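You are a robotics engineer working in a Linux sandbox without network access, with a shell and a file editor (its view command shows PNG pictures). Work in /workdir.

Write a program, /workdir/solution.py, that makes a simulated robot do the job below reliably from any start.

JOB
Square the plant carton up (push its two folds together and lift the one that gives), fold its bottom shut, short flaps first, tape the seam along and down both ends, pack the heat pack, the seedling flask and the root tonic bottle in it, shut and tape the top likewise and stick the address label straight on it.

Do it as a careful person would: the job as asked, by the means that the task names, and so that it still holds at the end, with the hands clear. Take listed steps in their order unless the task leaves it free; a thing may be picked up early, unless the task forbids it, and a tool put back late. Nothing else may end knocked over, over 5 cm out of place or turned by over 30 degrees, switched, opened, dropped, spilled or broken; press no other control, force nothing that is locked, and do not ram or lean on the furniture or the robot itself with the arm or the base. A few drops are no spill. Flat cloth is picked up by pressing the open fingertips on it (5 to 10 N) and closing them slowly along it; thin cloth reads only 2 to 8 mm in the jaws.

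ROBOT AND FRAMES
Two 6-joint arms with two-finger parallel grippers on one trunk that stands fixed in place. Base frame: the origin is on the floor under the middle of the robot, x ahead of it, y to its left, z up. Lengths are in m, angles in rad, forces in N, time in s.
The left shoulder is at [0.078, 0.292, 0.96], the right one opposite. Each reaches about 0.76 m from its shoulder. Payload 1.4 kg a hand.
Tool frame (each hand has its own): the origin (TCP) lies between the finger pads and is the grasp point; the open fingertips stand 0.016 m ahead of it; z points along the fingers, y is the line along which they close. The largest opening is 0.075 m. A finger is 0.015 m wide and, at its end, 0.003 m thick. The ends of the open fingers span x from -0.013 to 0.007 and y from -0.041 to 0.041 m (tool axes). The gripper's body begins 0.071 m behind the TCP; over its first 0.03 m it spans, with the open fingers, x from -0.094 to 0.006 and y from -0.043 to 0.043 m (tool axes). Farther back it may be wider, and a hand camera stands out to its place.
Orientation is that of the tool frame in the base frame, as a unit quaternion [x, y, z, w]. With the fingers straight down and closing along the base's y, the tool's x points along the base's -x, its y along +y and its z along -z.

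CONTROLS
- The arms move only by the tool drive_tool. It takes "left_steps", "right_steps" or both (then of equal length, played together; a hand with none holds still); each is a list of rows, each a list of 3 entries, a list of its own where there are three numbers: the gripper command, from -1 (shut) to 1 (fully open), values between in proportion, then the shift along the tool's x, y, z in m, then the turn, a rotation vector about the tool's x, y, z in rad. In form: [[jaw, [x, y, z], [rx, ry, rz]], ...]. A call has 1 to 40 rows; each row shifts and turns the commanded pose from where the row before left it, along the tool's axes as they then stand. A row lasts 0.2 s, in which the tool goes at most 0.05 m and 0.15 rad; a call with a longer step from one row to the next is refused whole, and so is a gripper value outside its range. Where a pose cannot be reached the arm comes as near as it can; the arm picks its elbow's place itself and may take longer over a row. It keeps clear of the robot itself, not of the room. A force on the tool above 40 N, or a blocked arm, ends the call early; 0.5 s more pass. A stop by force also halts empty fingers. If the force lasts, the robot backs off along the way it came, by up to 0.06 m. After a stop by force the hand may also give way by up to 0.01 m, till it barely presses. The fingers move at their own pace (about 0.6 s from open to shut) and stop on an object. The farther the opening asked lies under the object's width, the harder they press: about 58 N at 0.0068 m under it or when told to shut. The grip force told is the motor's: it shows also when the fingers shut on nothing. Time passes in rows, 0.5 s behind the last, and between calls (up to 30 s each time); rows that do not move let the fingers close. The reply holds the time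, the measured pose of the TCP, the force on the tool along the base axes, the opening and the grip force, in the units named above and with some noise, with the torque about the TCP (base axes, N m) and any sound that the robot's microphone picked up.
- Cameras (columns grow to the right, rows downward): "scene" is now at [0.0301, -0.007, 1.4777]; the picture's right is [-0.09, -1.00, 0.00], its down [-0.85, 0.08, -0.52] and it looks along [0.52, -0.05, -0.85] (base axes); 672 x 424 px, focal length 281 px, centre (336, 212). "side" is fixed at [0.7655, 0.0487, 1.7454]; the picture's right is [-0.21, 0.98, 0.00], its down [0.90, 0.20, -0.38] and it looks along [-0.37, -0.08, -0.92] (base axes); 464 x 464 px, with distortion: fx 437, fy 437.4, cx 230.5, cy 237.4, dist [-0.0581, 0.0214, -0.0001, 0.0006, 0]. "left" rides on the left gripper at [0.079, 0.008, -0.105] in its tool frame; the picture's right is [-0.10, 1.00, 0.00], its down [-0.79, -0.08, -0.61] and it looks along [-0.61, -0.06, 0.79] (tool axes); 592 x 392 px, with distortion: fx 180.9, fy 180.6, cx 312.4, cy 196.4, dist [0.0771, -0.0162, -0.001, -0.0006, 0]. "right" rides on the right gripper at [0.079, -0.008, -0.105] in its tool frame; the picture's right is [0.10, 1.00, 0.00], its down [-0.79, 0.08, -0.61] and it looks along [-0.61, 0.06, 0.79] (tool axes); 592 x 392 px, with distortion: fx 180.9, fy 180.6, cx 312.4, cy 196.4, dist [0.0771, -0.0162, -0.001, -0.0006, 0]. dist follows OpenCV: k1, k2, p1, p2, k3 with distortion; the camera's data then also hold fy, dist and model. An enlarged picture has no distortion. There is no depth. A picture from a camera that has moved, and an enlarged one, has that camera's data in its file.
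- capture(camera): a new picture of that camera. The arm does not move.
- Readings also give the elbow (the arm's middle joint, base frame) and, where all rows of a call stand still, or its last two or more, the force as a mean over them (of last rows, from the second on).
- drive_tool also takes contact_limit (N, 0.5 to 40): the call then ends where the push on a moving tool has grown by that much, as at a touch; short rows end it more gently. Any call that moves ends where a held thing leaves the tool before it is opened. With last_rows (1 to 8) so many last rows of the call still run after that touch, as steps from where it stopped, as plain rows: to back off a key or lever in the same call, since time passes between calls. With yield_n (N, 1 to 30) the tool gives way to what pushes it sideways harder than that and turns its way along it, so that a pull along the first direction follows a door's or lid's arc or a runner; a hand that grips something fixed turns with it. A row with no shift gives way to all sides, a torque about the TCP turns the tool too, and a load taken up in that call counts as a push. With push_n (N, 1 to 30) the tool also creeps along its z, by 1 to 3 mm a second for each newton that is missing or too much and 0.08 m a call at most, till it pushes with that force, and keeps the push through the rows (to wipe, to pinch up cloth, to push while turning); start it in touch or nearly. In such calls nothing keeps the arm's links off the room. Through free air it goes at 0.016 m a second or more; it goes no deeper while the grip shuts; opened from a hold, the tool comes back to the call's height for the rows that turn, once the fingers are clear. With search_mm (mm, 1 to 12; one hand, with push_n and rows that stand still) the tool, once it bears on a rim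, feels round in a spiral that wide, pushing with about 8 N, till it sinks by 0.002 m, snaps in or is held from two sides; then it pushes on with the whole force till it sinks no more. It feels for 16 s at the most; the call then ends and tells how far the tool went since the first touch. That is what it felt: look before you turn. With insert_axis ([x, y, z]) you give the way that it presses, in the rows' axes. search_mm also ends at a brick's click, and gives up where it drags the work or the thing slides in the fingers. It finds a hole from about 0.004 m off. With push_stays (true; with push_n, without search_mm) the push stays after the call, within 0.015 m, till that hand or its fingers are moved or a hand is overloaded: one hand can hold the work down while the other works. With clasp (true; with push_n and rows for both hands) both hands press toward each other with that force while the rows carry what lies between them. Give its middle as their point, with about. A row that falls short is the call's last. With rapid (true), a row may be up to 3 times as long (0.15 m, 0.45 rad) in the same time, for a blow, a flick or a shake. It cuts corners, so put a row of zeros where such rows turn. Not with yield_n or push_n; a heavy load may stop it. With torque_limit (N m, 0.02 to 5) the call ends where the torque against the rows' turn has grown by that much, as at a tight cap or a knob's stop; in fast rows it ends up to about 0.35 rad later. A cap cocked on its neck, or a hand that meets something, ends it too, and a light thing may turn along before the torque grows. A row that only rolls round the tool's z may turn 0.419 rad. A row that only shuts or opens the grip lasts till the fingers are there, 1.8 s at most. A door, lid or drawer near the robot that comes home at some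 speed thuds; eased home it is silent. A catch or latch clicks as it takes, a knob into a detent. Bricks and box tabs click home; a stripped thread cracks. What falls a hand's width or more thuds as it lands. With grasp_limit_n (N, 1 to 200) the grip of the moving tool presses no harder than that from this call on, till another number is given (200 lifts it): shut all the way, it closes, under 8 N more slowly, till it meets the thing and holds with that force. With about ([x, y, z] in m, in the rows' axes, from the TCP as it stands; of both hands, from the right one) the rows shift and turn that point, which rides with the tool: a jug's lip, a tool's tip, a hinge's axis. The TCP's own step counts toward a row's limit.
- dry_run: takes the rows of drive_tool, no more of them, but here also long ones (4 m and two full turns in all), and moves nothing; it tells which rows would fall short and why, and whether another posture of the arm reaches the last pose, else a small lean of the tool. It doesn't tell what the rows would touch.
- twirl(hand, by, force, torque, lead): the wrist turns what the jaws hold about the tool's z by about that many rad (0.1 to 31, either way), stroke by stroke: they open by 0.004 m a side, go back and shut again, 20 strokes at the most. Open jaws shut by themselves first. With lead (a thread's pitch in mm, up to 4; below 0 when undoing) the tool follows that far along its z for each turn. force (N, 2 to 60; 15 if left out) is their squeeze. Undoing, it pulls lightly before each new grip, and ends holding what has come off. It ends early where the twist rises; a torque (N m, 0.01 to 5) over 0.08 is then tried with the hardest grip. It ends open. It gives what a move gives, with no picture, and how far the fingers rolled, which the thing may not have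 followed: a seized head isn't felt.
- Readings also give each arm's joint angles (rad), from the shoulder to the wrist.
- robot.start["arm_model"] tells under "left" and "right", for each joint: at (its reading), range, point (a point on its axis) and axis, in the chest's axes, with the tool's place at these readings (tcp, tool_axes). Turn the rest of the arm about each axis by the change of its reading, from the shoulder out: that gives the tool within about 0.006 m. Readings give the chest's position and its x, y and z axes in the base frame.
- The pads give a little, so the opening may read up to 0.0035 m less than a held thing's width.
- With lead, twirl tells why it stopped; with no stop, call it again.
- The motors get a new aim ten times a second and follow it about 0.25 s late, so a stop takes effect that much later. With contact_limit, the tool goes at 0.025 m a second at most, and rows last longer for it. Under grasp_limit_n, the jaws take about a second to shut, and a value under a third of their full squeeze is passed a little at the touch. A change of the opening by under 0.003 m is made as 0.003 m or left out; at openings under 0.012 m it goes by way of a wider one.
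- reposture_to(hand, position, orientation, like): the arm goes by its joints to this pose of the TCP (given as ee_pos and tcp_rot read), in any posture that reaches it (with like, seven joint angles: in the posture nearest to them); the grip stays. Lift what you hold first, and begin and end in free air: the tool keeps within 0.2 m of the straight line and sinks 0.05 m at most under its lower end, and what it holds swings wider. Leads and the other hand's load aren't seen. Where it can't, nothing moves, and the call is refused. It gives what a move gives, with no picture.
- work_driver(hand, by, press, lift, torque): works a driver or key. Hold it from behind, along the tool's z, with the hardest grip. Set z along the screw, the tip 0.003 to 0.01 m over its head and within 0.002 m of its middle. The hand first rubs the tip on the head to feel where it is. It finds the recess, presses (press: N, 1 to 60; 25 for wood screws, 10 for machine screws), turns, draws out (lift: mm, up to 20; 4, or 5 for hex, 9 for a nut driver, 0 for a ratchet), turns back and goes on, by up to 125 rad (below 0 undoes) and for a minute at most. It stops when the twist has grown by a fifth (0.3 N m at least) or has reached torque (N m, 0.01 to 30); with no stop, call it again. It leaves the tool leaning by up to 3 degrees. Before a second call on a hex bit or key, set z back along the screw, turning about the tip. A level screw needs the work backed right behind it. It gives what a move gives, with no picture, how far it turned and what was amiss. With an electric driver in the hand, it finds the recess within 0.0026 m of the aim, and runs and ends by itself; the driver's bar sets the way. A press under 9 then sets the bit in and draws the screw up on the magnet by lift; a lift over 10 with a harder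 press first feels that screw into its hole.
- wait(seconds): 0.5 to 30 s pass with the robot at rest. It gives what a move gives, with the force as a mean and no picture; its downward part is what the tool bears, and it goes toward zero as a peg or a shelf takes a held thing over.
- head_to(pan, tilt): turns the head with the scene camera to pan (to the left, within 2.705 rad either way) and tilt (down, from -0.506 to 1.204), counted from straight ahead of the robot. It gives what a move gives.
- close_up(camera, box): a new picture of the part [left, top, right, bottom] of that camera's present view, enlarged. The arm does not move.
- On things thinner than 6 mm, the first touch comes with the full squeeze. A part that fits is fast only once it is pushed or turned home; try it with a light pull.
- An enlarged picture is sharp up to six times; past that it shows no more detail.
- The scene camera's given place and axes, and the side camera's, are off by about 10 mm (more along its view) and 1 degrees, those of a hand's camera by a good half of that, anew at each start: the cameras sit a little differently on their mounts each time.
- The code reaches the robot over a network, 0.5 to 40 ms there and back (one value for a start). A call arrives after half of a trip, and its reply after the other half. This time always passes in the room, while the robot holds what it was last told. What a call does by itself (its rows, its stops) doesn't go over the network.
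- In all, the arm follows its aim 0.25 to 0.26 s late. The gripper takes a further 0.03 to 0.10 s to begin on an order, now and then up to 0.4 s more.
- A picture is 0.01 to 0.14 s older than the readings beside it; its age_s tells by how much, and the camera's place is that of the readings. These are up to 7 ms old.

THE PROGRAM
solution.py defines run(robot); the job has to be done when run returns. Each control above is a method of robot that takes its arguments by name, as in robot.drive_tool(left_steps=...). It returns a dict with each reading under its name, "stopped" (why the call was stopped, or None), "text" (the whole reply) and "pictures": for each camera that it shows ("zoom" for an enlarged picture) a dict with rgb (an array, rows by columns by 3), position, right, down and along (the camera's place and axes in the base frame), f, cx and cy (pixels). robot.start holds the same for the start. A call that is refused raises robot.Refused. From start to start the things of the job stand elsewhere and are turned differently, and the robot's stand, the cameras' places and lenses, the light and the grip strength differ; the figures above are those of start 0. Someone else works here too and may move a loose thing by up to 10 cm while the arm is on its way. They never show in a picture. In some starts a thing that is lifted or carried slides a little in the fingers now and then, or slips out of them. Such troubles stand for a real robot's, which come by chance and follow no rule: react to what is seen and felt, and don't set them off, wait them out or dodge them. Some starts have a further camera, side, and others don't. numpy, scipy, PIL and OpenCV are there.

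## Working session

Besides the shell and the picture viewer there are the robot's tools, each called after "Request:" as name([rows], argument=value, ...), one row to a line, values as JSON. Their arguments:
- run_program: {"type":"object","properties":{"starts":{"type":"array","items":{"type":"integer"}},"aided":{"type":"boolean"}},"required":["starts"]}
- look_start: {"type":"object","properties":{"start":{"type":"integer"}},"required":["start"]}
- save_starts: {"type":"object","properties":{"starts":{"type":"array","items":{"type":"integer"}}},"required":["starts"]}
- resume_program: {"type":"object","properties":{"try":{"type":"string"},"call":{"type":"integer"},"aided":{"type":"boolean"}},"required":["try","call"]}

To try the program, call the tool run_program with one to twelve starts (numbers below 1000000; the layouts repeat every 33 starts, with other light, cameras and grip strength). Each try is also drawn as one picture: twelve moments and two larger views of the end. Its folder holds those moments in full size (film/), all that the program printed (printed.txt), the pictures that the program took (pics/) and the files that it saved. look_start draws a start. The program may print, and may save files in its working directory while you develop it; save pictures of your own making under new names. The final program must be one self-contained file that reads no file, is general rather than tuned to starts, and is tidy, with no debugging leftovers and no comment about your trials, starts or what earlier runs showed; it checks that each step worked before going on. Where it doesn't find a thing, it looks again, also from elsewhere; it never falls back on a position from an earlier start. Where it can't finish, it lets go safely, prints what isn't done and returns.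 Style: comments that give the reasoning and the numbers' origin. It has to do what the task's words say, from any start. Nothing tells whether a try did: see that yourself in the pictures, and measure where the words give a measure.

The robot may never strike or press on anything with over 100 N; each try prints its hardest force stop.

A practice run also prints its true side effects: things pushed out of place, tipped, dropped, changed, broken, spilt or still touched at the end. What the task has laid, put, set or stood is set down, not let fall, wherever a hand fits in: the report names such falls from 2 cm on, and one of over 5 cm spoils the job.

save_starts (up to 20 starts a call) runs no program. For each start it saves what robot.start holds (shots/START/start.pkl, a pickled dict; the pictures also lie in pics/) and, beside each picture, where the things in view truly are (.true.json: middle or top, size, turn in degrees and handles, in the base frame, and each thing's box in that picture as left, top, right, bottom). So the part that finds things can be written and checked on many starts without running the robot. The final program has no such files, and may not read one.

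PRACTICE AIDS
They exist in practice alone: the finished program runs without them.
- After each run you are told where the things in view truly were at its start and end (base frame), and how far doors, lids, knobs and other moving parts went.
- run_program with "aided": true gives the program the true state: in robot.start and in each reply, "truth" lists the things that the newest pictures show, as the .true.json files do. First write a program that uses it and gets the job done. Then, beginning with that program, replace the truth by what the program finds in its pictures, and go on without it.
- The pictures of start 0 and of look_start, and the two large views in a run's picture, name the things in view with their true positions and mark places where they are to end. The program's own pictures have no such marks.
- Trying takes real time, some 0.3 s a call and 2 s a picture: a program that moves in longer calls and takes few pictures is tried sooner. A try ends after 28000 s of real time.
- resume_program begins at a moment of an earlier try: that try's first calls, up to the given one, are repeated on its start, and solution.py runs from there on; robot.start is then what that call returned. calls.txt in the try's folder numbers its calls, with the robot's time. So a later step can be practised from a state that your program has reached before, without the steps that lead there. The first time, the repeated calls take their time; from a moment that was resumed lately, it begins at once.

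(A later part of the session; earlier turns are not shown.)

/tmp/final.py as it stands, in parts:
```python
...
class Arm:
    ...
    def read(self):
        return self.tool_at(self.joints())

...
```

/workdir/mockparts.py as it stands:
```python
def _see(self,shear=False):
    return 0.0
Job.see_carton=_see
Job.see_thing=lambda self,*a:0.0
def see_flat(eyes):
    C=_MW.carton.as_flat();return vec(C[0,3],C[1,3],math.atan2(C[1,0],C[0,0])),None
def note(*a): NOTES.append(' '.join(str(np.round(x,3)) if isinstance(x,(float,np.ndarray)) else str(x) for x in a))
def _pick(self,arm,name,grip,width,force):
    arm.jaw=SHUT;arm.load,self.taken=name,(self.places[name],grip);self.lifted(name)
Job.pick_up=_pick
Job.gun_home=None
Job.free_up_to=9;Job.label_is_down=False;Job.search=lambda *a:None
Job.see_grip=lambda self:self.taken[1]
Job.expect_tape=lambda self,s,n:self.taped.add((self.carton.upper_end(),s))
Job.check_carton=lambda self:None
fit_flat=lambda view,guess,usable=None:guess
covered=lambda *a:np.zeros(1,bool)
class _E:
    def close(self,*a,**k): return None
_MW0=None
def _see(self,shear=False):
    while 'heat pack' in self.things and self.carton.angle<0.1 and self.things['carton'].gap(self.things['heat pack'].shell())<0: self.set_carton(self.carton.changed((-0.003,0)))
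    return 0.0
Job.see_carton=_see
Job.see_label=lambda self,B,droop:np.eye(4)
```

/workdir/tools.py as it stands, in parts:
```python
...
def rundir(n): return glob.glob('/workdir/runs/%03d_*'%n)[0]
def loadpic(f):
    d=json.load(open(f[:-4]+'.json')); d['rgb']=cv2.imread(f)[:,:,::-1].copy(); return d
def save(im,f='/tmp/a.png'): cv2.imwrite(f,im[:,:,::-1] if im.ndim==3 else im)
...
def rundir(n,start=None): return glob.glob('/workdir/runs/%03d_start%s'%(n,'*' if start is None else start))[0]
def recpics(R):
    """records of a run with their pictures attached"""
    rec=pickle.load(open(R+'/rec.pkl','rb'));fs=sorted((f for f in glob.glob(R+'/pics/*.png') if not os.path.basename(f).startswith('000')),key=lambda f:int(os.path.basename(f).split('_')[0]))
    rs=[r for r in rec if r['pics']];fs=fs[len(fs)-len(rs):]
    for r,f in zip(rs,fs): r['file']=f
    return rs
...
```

```bash
cd /workdir; ./tl 114 177 490 497 Rt Lt Kt Ft| cut -c1-150; ./tl 114 190 511 517 Rt Lt Kt Ft| cut -c1-150; ./tl 114 190 526 534 Rt Lt Kt Ft| cut -c1-150; grep -a "pinch" runs/114_start190/log.txt | sed -n '/^\[51/p;/^\[52/p;/^\[53/p'; cat > /tmp/t8.py <<'EOF'
exec(open('tools.py').read())
ims=[]
for s,n in ((177,492),(190,513)):
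    r=[r for r in recpics(rundir(114,s)) if r['n']==n][0];ims.append(loadpic(r['file'])['rgb'])
save(np.hstack(ims))
EOF
python3 /tmp/t8.py
```

```text
491  l40 0.365 -0.001 0.984 F[0,-1,8] o70 C 0.494 0.075 0.854 y109 t88 Ft1 Kt1 Lt1 Rt16
493  l2 0.405 -0.007 0.982 F[-2,4,1] o70 C 0.529 0.072 0.854 y92 t88 Ft1 Kt1 Lt1 Rt18
494  l1 0.405 -0.007 0.975 F[-1,-2,5] o70 C 0.527 0.072 0.854 y111 t88 Ft1 Kt1 Lt1 Rt23
495  l1 0.403 -0.003 0.969 F[0,0,6] o70 C 0.528 0.072 0.856 y133 t88 Ft1 Kt1 Lt2 Rt27
496  l1 0.402 -0.000 0.953 F[0,0,4] o2 C 0.533 0.072 0.854 y91 t88 Ft1 Kt1 Lt1 Rt14
512  l39 0.364 0.004 0.982 F[0,2,7] o70 C 0.504 0.078 0.854 y116 t88 Ft1 Kt0 Lt1 Rt15
514  l2 0.405 -0.002 0.983 F[-3,4,5] o70 C 0.541 0.075 0.854 y95 t89 Ft1 Kt0 Lt1 Rt16
515  l1 0.402 -0.003 0.969 F[0,-1,1] o70 C 0.543 0.075 0.854 y59 t89 Ft1 Kt0 Lt1 Rt5
516  l1 0.400 -0.002 0.951 F[1,-2,-1] o2 C 0.541 0.075 0.854 y89 t89 Ft1 Kt0 Lt1 Rt5
529  l38 0.401 0.001 0.970 F[1,-1,3] o70 Ft1 Kt0 Lt1
531  l2 0.441 -0.005 0.971 F[-3,4,3] o70 C 0.541 0.075 0.854 y89 t89 Ft1 Kt0 Lt1 Rt7
532  l1 0.440 -0.005 0.967 F[0,-1,3] o70 C 0.541 0.075 0.854 y89 t89 Ft1 Kt0 Lt1 Rt7
533  l1 0.439 -0.005 0.965 F[-1,-1,2] o3 C 0.539 0.075 0.855 y56 t89 Ft1 Kt0 Lt1 Rt2
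534  l8 0.504 0.005 1.012 F[-4,2,1] o3 C 0.547 0.072 0.864 y-8 t89 Ft1 Kt0 Lt1 Rt-0
[511] pinch 1 left 10 0.02
[511] pinch 1 right 20 0.00878191329780874
[516] pinch 0.07 0.0019 0.2
[528] pinch 1 left 10 0.02
[528] pinch 1 right 0 0.009950579925112168
[533] pinch 0.07 0.0027 52.1
```

View /tmp/a.png

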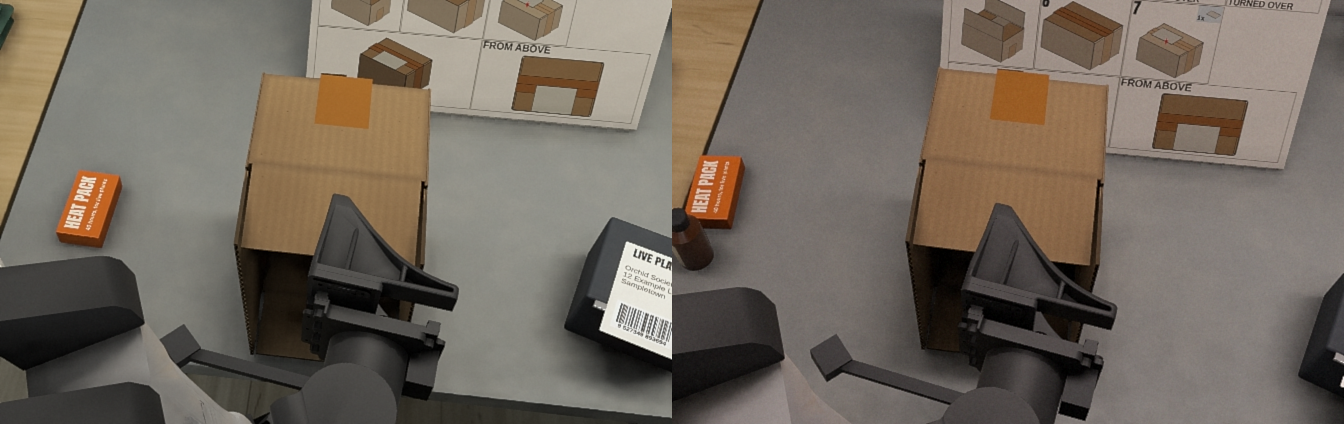

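```bash
cd /workdir && wc -l src/*
```

```text
   134 src/a_kin.py
   250 src/b_rig.py
   202 src/c_see.py
   105 src/d_room.py
   120 src/dev.py
   173 src/e_cal.py
   157 src/f_carton.py
   132 src/f_things.py
   124 src/g_job.py
   130 src/g_look.py
   215 src/h_hold.py
    96 src/h_i_turn.py
   261 src/h_square.py
   117 src/j_fold.py
   286 src/k_tape.py
   217 src/l_pack.py
   147 src/m_label.py
   138 src/x_job.py
    13 src/z_run.py
  3017 total
```

```bash
cd /workdir && cat src/h_hold.py
```

```text
# ------------------------------------------- watching the carton and sliding it

SHORT_FLAPS, LONG_FLAPS = (RIGHT, LEFT), (FRONT, BACK)
# Where the arms' reach and their joints' ranges serve each part of the work best.
FOLDING_SPOT, TAPING_SPOT, TIPPING_SPOT, PACKING_SPOT = vec(0.48, 0.0), vec(0.445, 0.03), vec(0.50, 0.0), vec(0.46, 0.01)
TAPING_HEADING = rad(30)        # of the seam: the gun arm passes on its left, the holding arm on its right
STAND_OFF = pose((0, 0, -0.04))         # in the tool's frame: from where a flap is approached
TIP_CORNER = {1: vec(0.007, 0, TIP), -1: vec(-0.0065, 0, TIP)}       # on the camera's side and on the other; the pads grip there
DEBUG = None


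def level_frame(carton, axis=0):
    """At the carton's middle: y along this one of its axes, to the robot's left; z up."""
    u = unit(carton.T[:3, axis] * (1, 1, 0))
    u *= np.sign(u[1])
    return pose(carton.T[:3, 3], np.column_stack([np.cross(u, UP), u, UP]))


def heading_of(carton, axis=0):
    return math.atan2(*level_frame(carton, axis)[1::-1, 1])


def with_flaps(carton, flaps, angle):
    """The carton with these of its upper flaps folded in by angle."""
    other = copy.copy(carton)
    other.flaps = {end: f.copy() for end, f in carton.flaps.items()}
    other.flaps[carton.upper_end()][list(flaps)] = angle
    return other


def level_axis(carton):
    """Its length, unless that stands upright."""
    return int(abs(carton.T[2, 0]) > 0.5)


def slid(carton, xy, heading, count):
    """The carton on its way over the table to xy and this heading, the first state left out."""
    shift, turn = np.asarray(xy) - carton.T[:2, 3], wrap(2 * (heading - heading_of(carton, level_axis(carton)))) / 2
    return [carton.changed(s * shift, s * turn) for s in np.arange(1, count + 1) / count]


def flap_frame(carton, flap, end):
    """At the middle of a flap's crease: z toward its free edge, x toward its inner face."""
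    a, b = carton.hinges()[[flap, (flap + 1) % 4]]
    inward = unit(np.cross(b - a, UP))
    return carton.T @ pose((a + b) / 2 - BOARD / 2 * inward + end * (HEIGHT / 2 - BOARD * (flap % 2)) * UP,
                           np.column_stack([inward, np.cross(end * UP, inward), end * UP]) @ rot(EY, carton.flaps[end][flap]))


def flap_grips(depth, flap):
    """Tool poses in a flap's frame that pinch it this far under its edge, the fingers coming from above or from one end."""
    return [pose((0, -side * along, FLAP - depth), pointing(side * math.pi / 2, rad(slope), roll))
            for along, slopes in ((0, (60, 45, 80)), (0.05, (60, 45, 80, 30)), (0.095, (45, 30, 22, 15)), (0.104, (22, 15, 8)))
            for slope in slopes for side in (-1, 1) for roll in (math.pi, 0) if along < 0.06 or flap in LONG_FLAPS]


def off_flap(T, F):
    """From T, the way off the flap whose frame is F: back a little, and over its free edge."""
    return shifted(T @ pose((0, 0, -0.02)), 0.03 * F[:3, 2])


class Handling(Looking):
    """The carton's state is kept as a model, which is fitted to a picture after every move."""

    alarm_at = np.eye(4)

    def set_carton(self, carton, *or_else):
        """The state that the carton should be in, and those that it is in if the last move failed."""
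        self.carton, self.or_else = carton, or_else
        self.things["carton"] = carton.hull()

    def see_carton(self, shear=False):
        """Find the carton near where it should be, or failing that farther off. Returns how far off it was."""
        guesses = (self.carton, *self.or_else)
        for far in (False, True):
            view = self.eyes.close(np.vstack([c.plates().reshape(-1, 3) for c in guesses]), margin=0.45 if far else 0.2)
            hidden = self.hiding()
            if self.carton.T[2, 2] > 0.9:       # what is packed in it or stuck on it is no card
                hidden = np.vstack([hidden, vec(*(self.carton.T[:3, 3] + RIM * UP), 0.04)])
            fits = [fit_carton(view, hidden, guess, shear, far) for guess in guesses]
            carton, fill, _ = max(fits, key=lambda fit: fit[2])
            off = np.abs(carton.plates() - self.carton.plates()).max()
            note("carton", far, carton.T[:3, 3], math.degrees(carton.angle), [int(f[2]) for f in fits], "fill %.3f off %.4f" % (fill, off))
            if fill > 0.8 if far else fill > 0.88 and off < 0.04:       # a true fit is filled by 0.9 and more
                self.set_carton(carton)
                return off
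        raise Mishap("the carton is not to be seen")

    def look_round(self, shear=False):
        self.park()
        self.see_carton(shear)
        self.survey()

    def check_carton(self):
        """With the hands over the carton, a look is only good enough to tell whether it has been moved.

        If the free look after such an alarm finds it in the same place, the hands misled, and they would again.
        """
        before = self.carton
        if apart(before.T, self.alarm_at)[0] > 0.008:
            try:
                moved = self.see_carton() > 0.022
            except Mishap:
                moved = True
            if moved:
                self.alarm_at = before.T
                raise Mishap("the carton has been moved")
            self.set_carton(before)

    def plan_pinch(self, flap, end, states, depth):
        """The room, the arm and its poses for holding this flap through these states of the carton."""
        frames = [flap_frame(c, flap, end) for c in states]
        ways, best = [[F @ grip for F in frames] for grip in flap_grips(depth, flap)], (-1.0,)
        free = self.carton_room(states[2::2]) + 0.005
        for arm in self.rig.arms:
            i, room = self.best_ways({arm: [[way[0] @ STAND_OFF, *way[::4], off_flap(way[-1], frames[-1])] for way in ways]},
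                                     [states[0], *states[::4], states[-1]], {arm: BOARD}, pinched=(flap, end))
            note("pinch", flap, arm.hand, i, room)
            best = max(best, (min(room, free), arm, ways[i]), key=lambda b: b[0])
        return best

    def pinch_flap(self, arm, T, flap, end):
        """The flap may be bent a little, so the jaws come as wide open as there is room for."""
        opening = next((width for width in (0.07, 0.055) if
                        self.room_on(arm, [T @ STAND_OFF, T], [self.carton] * 2, width, 0.01, (flap, end)) > 0.01), 0.04)
        arm.jaw, arm.push_at = jaw_for(opening), np.zeros(3)
        self.park(self.other(arm))
        self.travel(arm, T @ STAND_OFF)
        self.check_carton()
        arm.move(T)
        arm.settle(0.002)
        arm.grip(PINCH, 10)
        note("pinch", opening, arm.opening(), self.rig.reply[arm.hand + "_gripper_force"])
        if not arm.is_squeezing():
            raise Mishap("the jaws missed the flap")

    def leave_flap(self, arm, carton, flap, opening=0.04):
        """Let go, and draw the whole hand clear of the carton, which stands like this now."""
        arm.grip(jaw_for(opening))
        self.set_carton(carton)
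        way = [lean_in(arm, off_flap(arm.aim, flap_frame(carton, flap, carton.upper_end())))]
        while self.things["carton"].gap(self.balls(arm, way[-1])) < 0.02 and len(way) < 6:
            way.append(lean_in(arm, shifted(way[-1], 0.02 * UP)))
        arm.move(*way, step=0.02)

    def spot(self, xy):
        """This place, or the nearest to its left at which the carton can turn without touching the feeder."""
        while self.things["feeder"].gap(np.array([(*xy, TABLE + 0.04, math.hypot(END, SIDE_WALL))])) < 0.01:
            xy = xy + vec(0, 0.005)
        return xy

    def slide_carton(self, xy, heading):
        """The standing carton is led by one of its upper long flaps."""
        states, end, best = [self.carton] + slid(self.carton, xy, heading, 12), self.carton.upper_end(), (-1.0,)
        for flap in sorted(LONG_FLAPS, key=lambda flap: flap_frame(self.carton, flap, end)[0, 3]):
            if best[0] < 0.012:
                best = max(best, (*self.plan_pinch(flap, end, states, 0.012), flap), key=lambda b: b[0])
        note("slide", xy, heading, best[0])
        if best[0] < 0:
            raise Mishap("no hand finds room to slide the carton")
        _, arm, way, flap = best
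        self.pinch_flap(arm, way[0], flap, end)
        self.rig.play({arm: through(arm.aim, way[1:], 0.012, 0.06)})
        arm.settle(0.002)
        self.leave_flap(arm, states[-1], flap)

    def plan_push(self, arm, states):
        """The room and the way for pushing the lying tube sideways, with both fingertips at the foot of a short wall.

        A push on a leaning wall would fold the tube up, so there the fingertips glide on the table and meet the fold.
        """
        s, height = SIDE[arm.hand], 0.03 if states[0].angle > rad(75) else 0.001
        foot = vec(0, FLAT_HALF[1] - (s < 0) * LENGTH + s * BOARD, height)
        holds = [tip_pose(foot, rot(EX, -s * rad(lean)) @ frame(-UP, -s * side * EX), TIP_CORNER[side])
                 for lean in ((35, 50, 62) if height > 0.01 else (0, 5, 10)) for side in (1, -1)]
        frames = [c.as_flat() for c in states]
        ways = [[frames[0] @ shifted(T, (0, 0.015 * s, z)) for z in (0.04, 0)] + [C @ T for C in frames] for T in holds]
        i, room = self.best_ways({arm: [[shifted(T, 0.01 * UP) for T in way] for way in ways]}, states[:1] * 2 + states, {arm: MAX_OPENING}, 0.01)
        note("push", arm.hand, i, room)
        return min(room, self.carton_room(states[1:])), ways[i]

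    def push_tube(self, arm, way, goal):
        arm.jaw, arm.push_at = OPEN, vec(0, 0, TIP)
        self.travel(arm, way[0])
        self.check_carton()
        arm.move(shifted(way[1], 0.006 * UP), step=0.015)
        arm.settle()
        arm.move(way[1], push=-UP)
        arm.move(*way[2:], step=0.008, push=-UP + unit((way[-1] - way[2])[:3, 3]))
        arm.move(way[-1] @ inv(way[2]) @ way[0], step=0.015)
        self.set_carton(goal)
        self.park()
        self.see_carton(shear=True)

    def with_room(self, plan):
        """plan(carton) gives its room first. If that is short, a lying tube is pushed to where it is not."""
        best = plan(self.carton)
        most, push = best[0] + 0.002, None
        for dy in (-0.04, 0.04, -0.07, -0.10, 0.07, -0.13) if abs(self.carton.T[2, 2]) < 0.5 else ():
            if most > 0.009:
                break
            states = [self.carton] + slid(self.carton, self.carton.T[:2, 3] + (0, dy), math.pi / 2, 4)
            arm = self.rig.left if dy < 0 else self.rig.right
            room, way = self.plan_push(arm, states)
            if room > most and (room := min(room, plan(states[-1])[0])) > most:
                most, push = room, (arm, way, states[-1])
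        note("with room", best[0], most, push and push[2].T[:2, 3])
        if push:
            self.push_tube(*push)
            best = plan(self.carton)
        if best[0] < -0.004:
            raise Mishap("the hands find no room at the carton")
        return best
```

```bash
cd /workdir && cat src/g_job.py src/j_fold.py
```

```text
# ---------------------------------------------------------- moving about safely

class Room:
    """What stands where, and ways for the arms that keep off it."""

    def __init__(self, rig):
        self.rig = rig
        self.things, self.places = {}, {}       # the shapes to keep off, and the loose things' own frames
        self.held = {hand: np.zeros((0, 4)) for hand in HANDS}      # balls in the tool frame for what a hand carries

    def other(self, arm):
        return self.rig.right if arm is self.rig.left else self.rig.left

    def balls(self, arm, T=None, opening=None):
        T = arm.aim if T is None else T
        opening = max(arm.opening(), (arm.jaw + 1) / 2 * MAX_OPENING) if opening is None else opening
        return np.vstack([placed_balls(T, self.held[arm.hand]), body_balls(arm.hand, T, opening)])

    def beside(self, arm):
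        """The other arm, both where it is and where it is told to be: the robot's own check goes by the latter."""
        other = self.other(arm)
        return np.vstack([self.balls(other), body_balls(other.hand, other.told, other.opening())])

    def hiding(self):
        return np.vstack([self.balls(arm, arm.read()) for arm in self.rig.arms])

    def gaps(self, arm, T, skip=(), opening=None, beside=None):
        """The room (m) that the arm has at T: to its joints' ends, the robot's body, the other arm and each thing."""
        balls = self.balls(arm, T, opening)
        gaps = [arm.margin(T) / 8, own_gap(balls) - 0.015]
        if "arm" not in skip:
            gaps.append(balls_gap(balls, self.beside(arm) if beside is None else beside))
        if "table" not in skip:
            gaps.append((balls[:, 2] - balls[:, 3]).min() - TABLE)
        return vec(*gaps, *(t.gap(balls) for name, t in self.things.items() if name not in skip))

    def gap(self, *args):
        return self.gaps(*args).min()

    def travel(self, arm, T, skip=()):
        """Swing to T, by way of other poses if the direct way comes nearer to anything than its two ends do."""
        if arm.margin(T) < -0.02:
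            raise Mishap("the %s arm cannot reach where it has to go" % arm.hand)
        start, beside, rng = arm.aim, self.beside(arm), np.random.default_rng(0)
        ends = np.minimum(self.gaps(arm, start, skip), self.gaps(arm, T, skip))
        need = np.minimum(ends - 0.003, np.r_[0.01, 0.015, 0.045, [0.03] * (len(ends) - 3)])
        lifts = [vec(*d) for d in ((0, 0, 0.06), (0, 0, 0.12), (-0.04, 0, 0.2), (-0.04, 0.08 * SIDE[arm.hand], 0.06))]
        routes = [[]] + [[shifted(P, d)] for d in lifts for P in (T, start)]
        routes += [[shifted(start, a), shifted(T, b)] for a in lifts for b in lifts]
        routes += [[shifted(start, d), PARK[arm.hand], shifted(T, d)] for d in lifts]
        a, b = arm.solve(start)[0], arm.solve(T)[0]
        routes += [[arm.tool_at(q + rng.normal(0, 0.35, 6) - vec(0, 0.2, 0, 0, 0, 0)) for q in middles]
                   for middles in [[(a + b) / 2]] * 40 + [[a, b]] * 80]
        best, way = -1.0, None
        for ways in routes:
            if any(arm.margin(P) < 0.05 for P in ways):
                continue
            path, spare = sum((arm.arc(B, A) for A, B in zip([start] + ways, ways + [T])), []), 0.0
            for P in path:
                spare = min(spare, (self.gaps(arm, P, skip, None, beside) - need).min())
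                if spare <= best:
                    break
            if spare > best:
                best, way = spare, path
            if best == 0:
                break
        if best < -0.015:
            raise Mishap("the %s arm finds no free way" % arm.hand)
        self.rig.play({arm: way})

    def park(self, *arms):
        for arm in arms or self.rig.arms:
            if apart(arm.aim, PARK[arm.hand])[0] > 0.02:
                self.travel(arm, PARK[arm.hand])
            arm.confirm_told()

    def carton_room(self, states):
        """The least room between the carton, in these states, and the other things."""
        points = np.vstack([t.shell() for name, t in self.things.items() if name != "carton"] + [vec(9, 0, 0, 0)])
        return min(carton.hull().gap(points) for carton in states)

    def room_on(self, arm, way, cartons, opening, floor, pinched=None):
        """The least room along a way on which the fingertips, and nothing else, touch the carton.

        Near the tips the room is counted in proportion, as an angle. Gives up once it is under floor.
        """
        room = min(arm.margin(T) for T in way) / 8
        depth = (TIP - hand_balls(opening)[:, 2]) / 0.07
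        for T, carton in zip(way, cartons):
            if room < floor:
                break
            balls = self.balls(arm, T, opening)[len(self.held[arm.hand]):]
            gaps = carton.gaps(balls)
            if pinched is not None:
                gaps[:FINGER_BALLS] = carton.gaps(balls[:FINGER_BALLS], pinched)
            gaps[:len(depth)] = np.where(depth > 0.2, gaps[:len(depth)] / np.clip(depth, 0.2, 1), 1)
            room = min(room, gaps.min(), self.gap(arm, T, ("arm", "carton"), opening))
        return room

    def best_ways(self, options, cartons, openings, enough=0.02, pinched=None):
        """Of each arm's ways (a pose for each of these states of the carton) the one, or the pair, with most room.

        The options come in the order of preference. Returns the index for each arm, and the room.
        """
        ranked = []
        for arm, ways in options.items():
            rooms, opening = [], openings[arm]
            for way in ways:
                rooms.append(min(enough, self.room_on(arm, way, cartons, opening, max(rooms, default=-1) - 0.012, pinched)))
                if rooms.count(enough) == 12:
                    break
            ranked.append([(i, rooms[i], [self.balls(arm, T, opening) for T in ways[i]])
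                           for i in sorted(range(len(rooms)), key=lambda i: -rooms[i])[:12]])
        if len(ranked) == 1:
            return ranked[0][0][:2]
        best = (None, None, -1.0)
        for i, room_i, balls_i in ranked[0]:
            for k, room_k, balls_k in ranked[1]:
                if min(room_i, room_k) > best[2]:
                    room = min(room_i, room_k, min(map(balls_gap, balls_i, balls_k)) - 0.015)
                    best = max(best, (i, k, room), key=lambda b: b[2])
        return best


# ---------------------------------------------------------- folding the flaps


def creasing_pose(hand, carton, lean, inward, up):
    """Fingers down astride a short wall, their middle this far inward and up from its rim; the hand leans back by lean."""
    s = SIDE[hand]
    return level_frame(carton) @ tip_pose(vec(-0.015, s * (END - BOARD / 2 - inward), HEIGHT / 2 - BOARD + up),
                                          rot(EY, -lean) @ rot(EX, -s * rad(8)) @ frame(-UP, EY))


class Folding(Squaring):
    """The flaps are worked so that the forces cancel, for the light carton slides or tips under a newton."""

    def right_carton(self, xy, heading):
        """From standing on an end wall: tip it over by the uppermost flap and let it down on its bottom.

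        The flap bends along, which spares the wrist a third of the turn.
        """
        carton, flap = self.carton, RIGHT if self.carton.T[2, 0] < 0 else LEFT
        axis, states = level_frame(carton, 1)[:3, 1], []
        for s in np.linspace(0, 1, 17):
            R = rot(UP, s * s * wrap(heading + math.pi / 2 - heading_of(carton, 1))) @ rot(axis, s * math.pi / 2)
            states.append(Carton(R @ carton.T[:3, :3], carton.T[:2, 3] + s * (np.asarray(xy) - carton.T[:2, 3]), carton.angle, carton.flaps))
            states[-1].flaps[TOP][flap] = rad(24) * s
        _, arm, way = self.plan_pinch(flap, TOP, states, 0.02)
        upright = with_flaps(states[-1], [flap], 0.0)
        self.pinch_flap(arm, way[0], flap, TOP)
        self.set_carton(carton, upright)
        self.rig.play({arm: way[1:9]})
        if DEBUG: DEBUG("half")
        self.rig.play({arm: through(arm.aim, way[9:], 0.015)})
        if DEBUG: DEBUG("down")
        if not arm.is_squeezing():
            raise Mishap("the flap has slipped from the jaws")
        self.leave_flap(arm, upright, flap)

    def crease_long_flap(self, flap, places, goal=None):
        """Pinch the flap and roll it about its crease, pressing down so that the carton does not roll along.

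        That is done at the first of these places that leaves the wrist room; then the carton is slid on to its goal.
        """
        best, now = (-1.0,), self.carton.flaps[self.carton.upper_end()][flap]
        angles = [*np.linspace(now, rad(73), 13)[1:], *np.radians((65, 57, 49, 42))]        # it springs back by two fifths
        for place in places:
            states = [self.carton] + slid(self.carton, *place, 8)
            states += [with_flaps(states[-1], [flap], angle) for angle in angles]
            states += slid(states[-1], *(goal or place), 8)
            best = max(best, (*self.plan_pinch(flap, self.carton.upper_end(), states, 0.015), states), key=lambda b: b[0])
            note("crease", place, best[0])
            if best[0] > 0.013:
                break
        _, arm, way, states = best
        self.pinch_flap(arm, way[0], flap, self.carton.upper_end())
        arm.move(*way[1:9], step=0.012, turn=0.06)
        arm.move(arm.aim, push=-3 * UP)
        self.rig.play({arm: way[9:21]}, {arm: arm.push})
        note("rolled", apart(arm.read(), arm.aim))
        if apart(arm.read(), arm.aim)[0] > 0.018:
            back = 9 + np.argmin(np.abs(np.array(angles[:12]) - rad(25)))
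            arm.move(*way[19:back - 1:-1])
            self.leave_flap(arm, states[back], flap, 0.03)
            raise Mishap("the hand was held up as it folded the flap")
        self.rig.call("wait", seconds=SET_TIME)
        if DEBUG: DEBUG("bent")
        arm.move(*way[21:25])
        arm.move(*way[25:], step=0.012, turn=0.06)
        arm.settle(0.002, 2)
        if DEBUG: DEBUG("back")
        self.leave_flap(arm, states[-1], flap, 0.02)

    def crease_far_flap(self):
        here, flap = self.carton.T[:2, 3], max(LONG_FLAPS, key=lambda flap: flap_frame(self.carton, flap, self.carton.upper_end())[0, 3])
        self.crease_long_flap(flap, [(here + d, rad(a)) for d in (vec(0, 0), vec(-0.02, 0)) for a in (90, 100, 80)])

    def crease_near_flap(self):
        flap = min(LONG_FLAPS, key=lambda flap: self.carton.flaps[self.carton.upper_end()][flap])
        self.crease_long_flap(flap, [(self.spot(vec(x, 0.01)), rad(a)) for x in (0.46, 0.48, 0.50) for a in (60, 52, 68)],
                              (self.spot(TAPING_SPOT + (0.007, 0)), TAPING_HEADING))

    def bring_carton(self, xy, heading, distance, angle):
        """Slide it, unless it stands within this distance and angle of the place."""
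        xy = self.spot(xy)
        for _ in range(3):
            if np.linalg.norm(self.carton.T[:2, 3] - xy) < distance and abs(wrap(2 * (heading_of(self.carton) - heading))) < 2 * angle:
                return
            self.slide_carton(xy, heading)
            self.look_round()

    def fold_short_flaps(self):
        """Fold both short flaps in, and pinch each against its wall so that it stays down."""
        self.bring_carton(FOLDING_SPOT, math.pi / 2, 0.025, rad(10))
        arms, wide, narrow = self.rig.arms, 0.05, 0.018
        way = ((-0.045, 0.04), (wide / 2 - 0.006, 0.04), (wide / 2 - 0.006, -0.035), (narrow / 2 - 0.006, -0.035))
        leans = {arm: next((lean for lean in np.radians((17, 22, 27)) if
                            min(arm.margin(creasing_pose(arm.hand, self.carton, lean, *p)) for p in way) > 0.08), rad(32)) for arm in arms}

        def go(step, gap, force=0.0, pace=0.01):
            for arm in arms:
                arm.jaw = jaw_for(gap)
            self.rig.move_both(*(creasing_pose(arm.hand, self.carton, leans[arm], *way[step]) for arm in arms), step=pace,
                               pushes=[-force * UP] * 2)

        for arm in arms:
            arm.jaw, arm.push_at = jaw_for(wide), TIP_MIDDLE
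            self.travel(arm, creasing_pose(arm.hand, self.carton, leans[arm], *way[0]))
            arm.settle(0.002)
        self.check_carton()
        go(1, wide)
        go(2, wide, 2)
        go(3, narrow, 1, 0.006)
        self.rig.call("wait", seconds=SET_TIME)
        if DEBUG: DEBUG("pinched")
        go(2, wide)
        go(1, wide, pace=0.02)
        self.set_carton(with_flaps(self.carton, SHORT_FLAPS, math.pi / 2))
```

```bash
cd /workdir && cat src/x_job.py src/z_run.py; cat exp/all.py
```

```text
# ------------------------------------------------------------- the whole job

class Job(Labelling):
    def __init__(self, robot):
        self.rig = Rig(robot)
        self.eyes = Eyes(self.rig)
        Room.__init__(self, self.rig)
        self.gun_home, self.free_up_to, self.taped, self.label_is_down = None, math.inf, set(), False

    def prepare(self):
        rig = self.rig
        rig.call("head_to", pan=0.1, tilt=1.0)
        rig.play({arm: arm.arc(PARK[arm.hand]) for arm in rig.arms})
        if not any(calibrate(rig, self.eyes) for _ in range(3)):
            raise Mishap("the cameras cannot be matched to the flat carton")
        self.set_carton(lying(flat_pose(*see_flat(self.eyes)[0]), FLAT_ANGLE))
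        self.set_table(*find_table(self.eyes.look()))
        for name in PARTS:
            self.search(name)

    def draw_back(self, arm):
        """Take the push off, let go of the carton and rise clear of it."""
        arm.restart()
        if arm.load not in (None, "label") and self.has_lost(arm):
            self.laid(arm, arm.aim @ inv(self.taken[1]))
        if apart(arm.aim, PARK[arm.hand])[0] < 0.03:
            return
        arm.move(arm.aim)
        if arm.load is None:
            arm.grip(max(arm.jaw, jaw_for(arm.opening() + 0.012)))
            arm.move(lean_in(arm, arm.aim @ pose((0, 0, -0.035))), step=0.012)
        for _ in range(10):
            if min(t.gap(self.balls(arm)) for t in self.things.values()) > 0.02:
                break
            arm.move(lean_in(arm, shifted(arm.aim, 0.025 * UP)))

    def let_go(self):
        """Draw the hands back and put down what the left one holds."""
        for arm in self.rig.arms:
            self.draw_back(arm)
        self.park(self.rig.right)
        if self.rig.left.load == "gun":
            self.lay_gun(*self.taken)
        elif self.rig.left.load:
            self.set_down(self.rig.left.load, *self.taken, 0.06)

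    def recover(self):
        self.let_go()
        is_tube = abs(self.carton.T[2, 2]) < 0.5 and not self.taped
        self.look_round(shear=is_tube and self.carton.angle > rad(10))

    def do(self, step, has_worked):
        """Every step starts from what is seen, so after a mishap it can simply be begun again."""
        mishap = None
        for _ in range(7):
            try:
                if mishap:
                    self.recover()
                if not has_worked():
                    step()
                    self.look_round()
                if has_worked():
                    return
                raise Mishap("it did not work")
            except (Mishap, self.rig.robot.Refused) as error:
                mishap = error
                note("MISHAP", str(error)[:150])
                if DEBUG: DEBUG("mishap")
        raise mishap

    def give_up(self):
        """Leave the place as tidy as may be, with the hands clear."""
        try:
            self.let_go()
            if self.gun_home is not None and not self.gun_is_home():
                self.carry_gun(self.gun_home)
            self.park()
        except (Mishap, self.rig.robot.Refused) as error:
            print("Could not tidy up, as %s." % error)

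    def gun_is_ready(self):
        G = self.places["gun"]
        return G[1, 3] > self.bench_edge and self.rig.left.margin(G @ WORK_GRIP) > 0.02

    def gun_is_home(self):
        d, a = apart(self.places["gun"], self.gun_home)
        return d < 0.025 and a < rad(12)

    def make_room(self):
        flat = self.carton.as_flat()
        y = self.flat_goal(vec(*flat[:2, 3], yaw_of(flat)))[1]
        note("room", y, self.bench_edge - y)
        self.free_up_to = min(y + FLAT_HALF[1] + 0.125, self.bench_edge - 0.16)
        if not self.clear_table(self.free_up_to):
            self.lay_flat_carton()
            if not self.clear_table(self.free_up_to):
                raise Mishap("an item cannot be reached")

    def stand_bottom_up(self):
        if self.carton.angle < rad(80):
            self.square_up()
        self.turn_carton(0, FOLDING_SPOT)

    def tape(self):
        if not self.gun_is_ready():
            self.carry_gun(self.crosswise())
        if self.is_untaped():
            self.bring_carton(TAPING_SPOT, TAPING_HEADING, 0.015, rad(5))
        self.take_gun(WORK_GRIP)
        self.raise_gun()
        self.tape_seam()
        self.lay_gun(*self.taken)

    def closing(self, end, name):
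        def folded(flap):
            return self.carton.flaps[end][flap] > rad(40)

        return [("fold the %s's short flaps in" % name, self.fold_short_flaps, lambda: folded(RIGHT)),
                ("crease the %s's far flap" % name, self.crease_far_flap, lambda: folded(FRONT) or folded(BACK)),
                ("crease the %s's near flap" % name, self.crease_near_flap, lambda: folded(FRONT) and folded(BACK)),
                ("shut and tape the " + name, self.tape, lambda: all((end, stretch) in self.taped for stretch in STRETCHES))]

    def steps(self):
        """What is to be done, how, and the test that it has worked."""
        return [("lay the tape gun ready", lambda: self.carry_gun(self.crosswise()), self.gun_is_ready),
                ("make room", self.make_room, lambda: not self.in_the_way(self.free_up_to)),
                ("square the carton up", self.square_up, lambda: self.carton.angle > rad(86)),
                ("stand it bottom up", self.stand_bottom_up, lambda: self.carton.T[2, 2] < -0.9),
                *self.closing(BOTTOM, "bottom"),
                ("tip it on end", lambda: self.turn_carton(1, TIPPING_SPOT), lambda: self.carton.T[2, 2] > -0.5),
                ("stand it upright", lambda: self.right_carton(self.spot(PACKING_SPOT), PACKING_HEADING), lambda: self.carton.T[2, 2] > 0.9),
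                *(("pack the " + name, partial(self.pack, name), lambda name=name: name not in self.places) for name in PACKING),
                *self.closing(TOP, "top"),
                ("put the tape gun back", lambda: self.carry_gun(self.gun_home), self.gun_is_home),
                ("stick the label on", self.stick_label, lambda: self.label_on_carton() is not None),
                ("press it down", self.press_label, lambda: self.label_is_down)]


def run(robot):
    job = Job(robot)
    steps = job.steps()
    try:
        job.prepare()
        while steps:
            job.do(*steps[0][1:])
            del steps[0]
    except (Mishap, robot.Refused) as error:
        print("Stopped, as %s. Not done: %s." % (error, "; ".join(name for name, _, _ in steps)))
        job.give_up()
def main(w):
    global DEBUG
    DEBUG=lambda tag: (snap(w.rig,tag,(0.46,0.15,0.8),0.3,('scene',)),tt(w)) if tag=='mishap' else tgun(w) if tag=='grip' else tt(w) if tag in('hooked','pinned','bent') else (snap(w.rig,tag,w.rig.left.aim[:3,3],0.1,('scene',)),tt(w)) if tag in('nudge','nudged') else (snap(w.rig,tag,w.rig.right.aim[:3,3],0.1,('scene','right')),tt(w)) if tag=='hover' else None
    if not hasattr(w,'next'):
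        w.prepare();w.next=0;tt(w);ckpt(w,'0')
    steps=w.steps()
    while w.next<min(len(steps),LAST):
        log('=====',w.next,steps[w.next][0],'cpu %.0f'%_time.process_time())
        try: w.do(*steps[w.next][1:]);w.next+=1
        finally: snap(w.rig,'step%d'%w.next,(0.46,0.12,0.8),0.27,('scene',));tt(w)
        ckpt(w,str(w.next))
def tgun(w):
    if not aided(w): return
    t=truth(w.rig).get('green tape gun')
    log('   G',t and {k:t[k] for k in t if k in('centre','handles','yaw','tilt')},'tool',w.rig.left.read()[:3,3])
LAST=99
```

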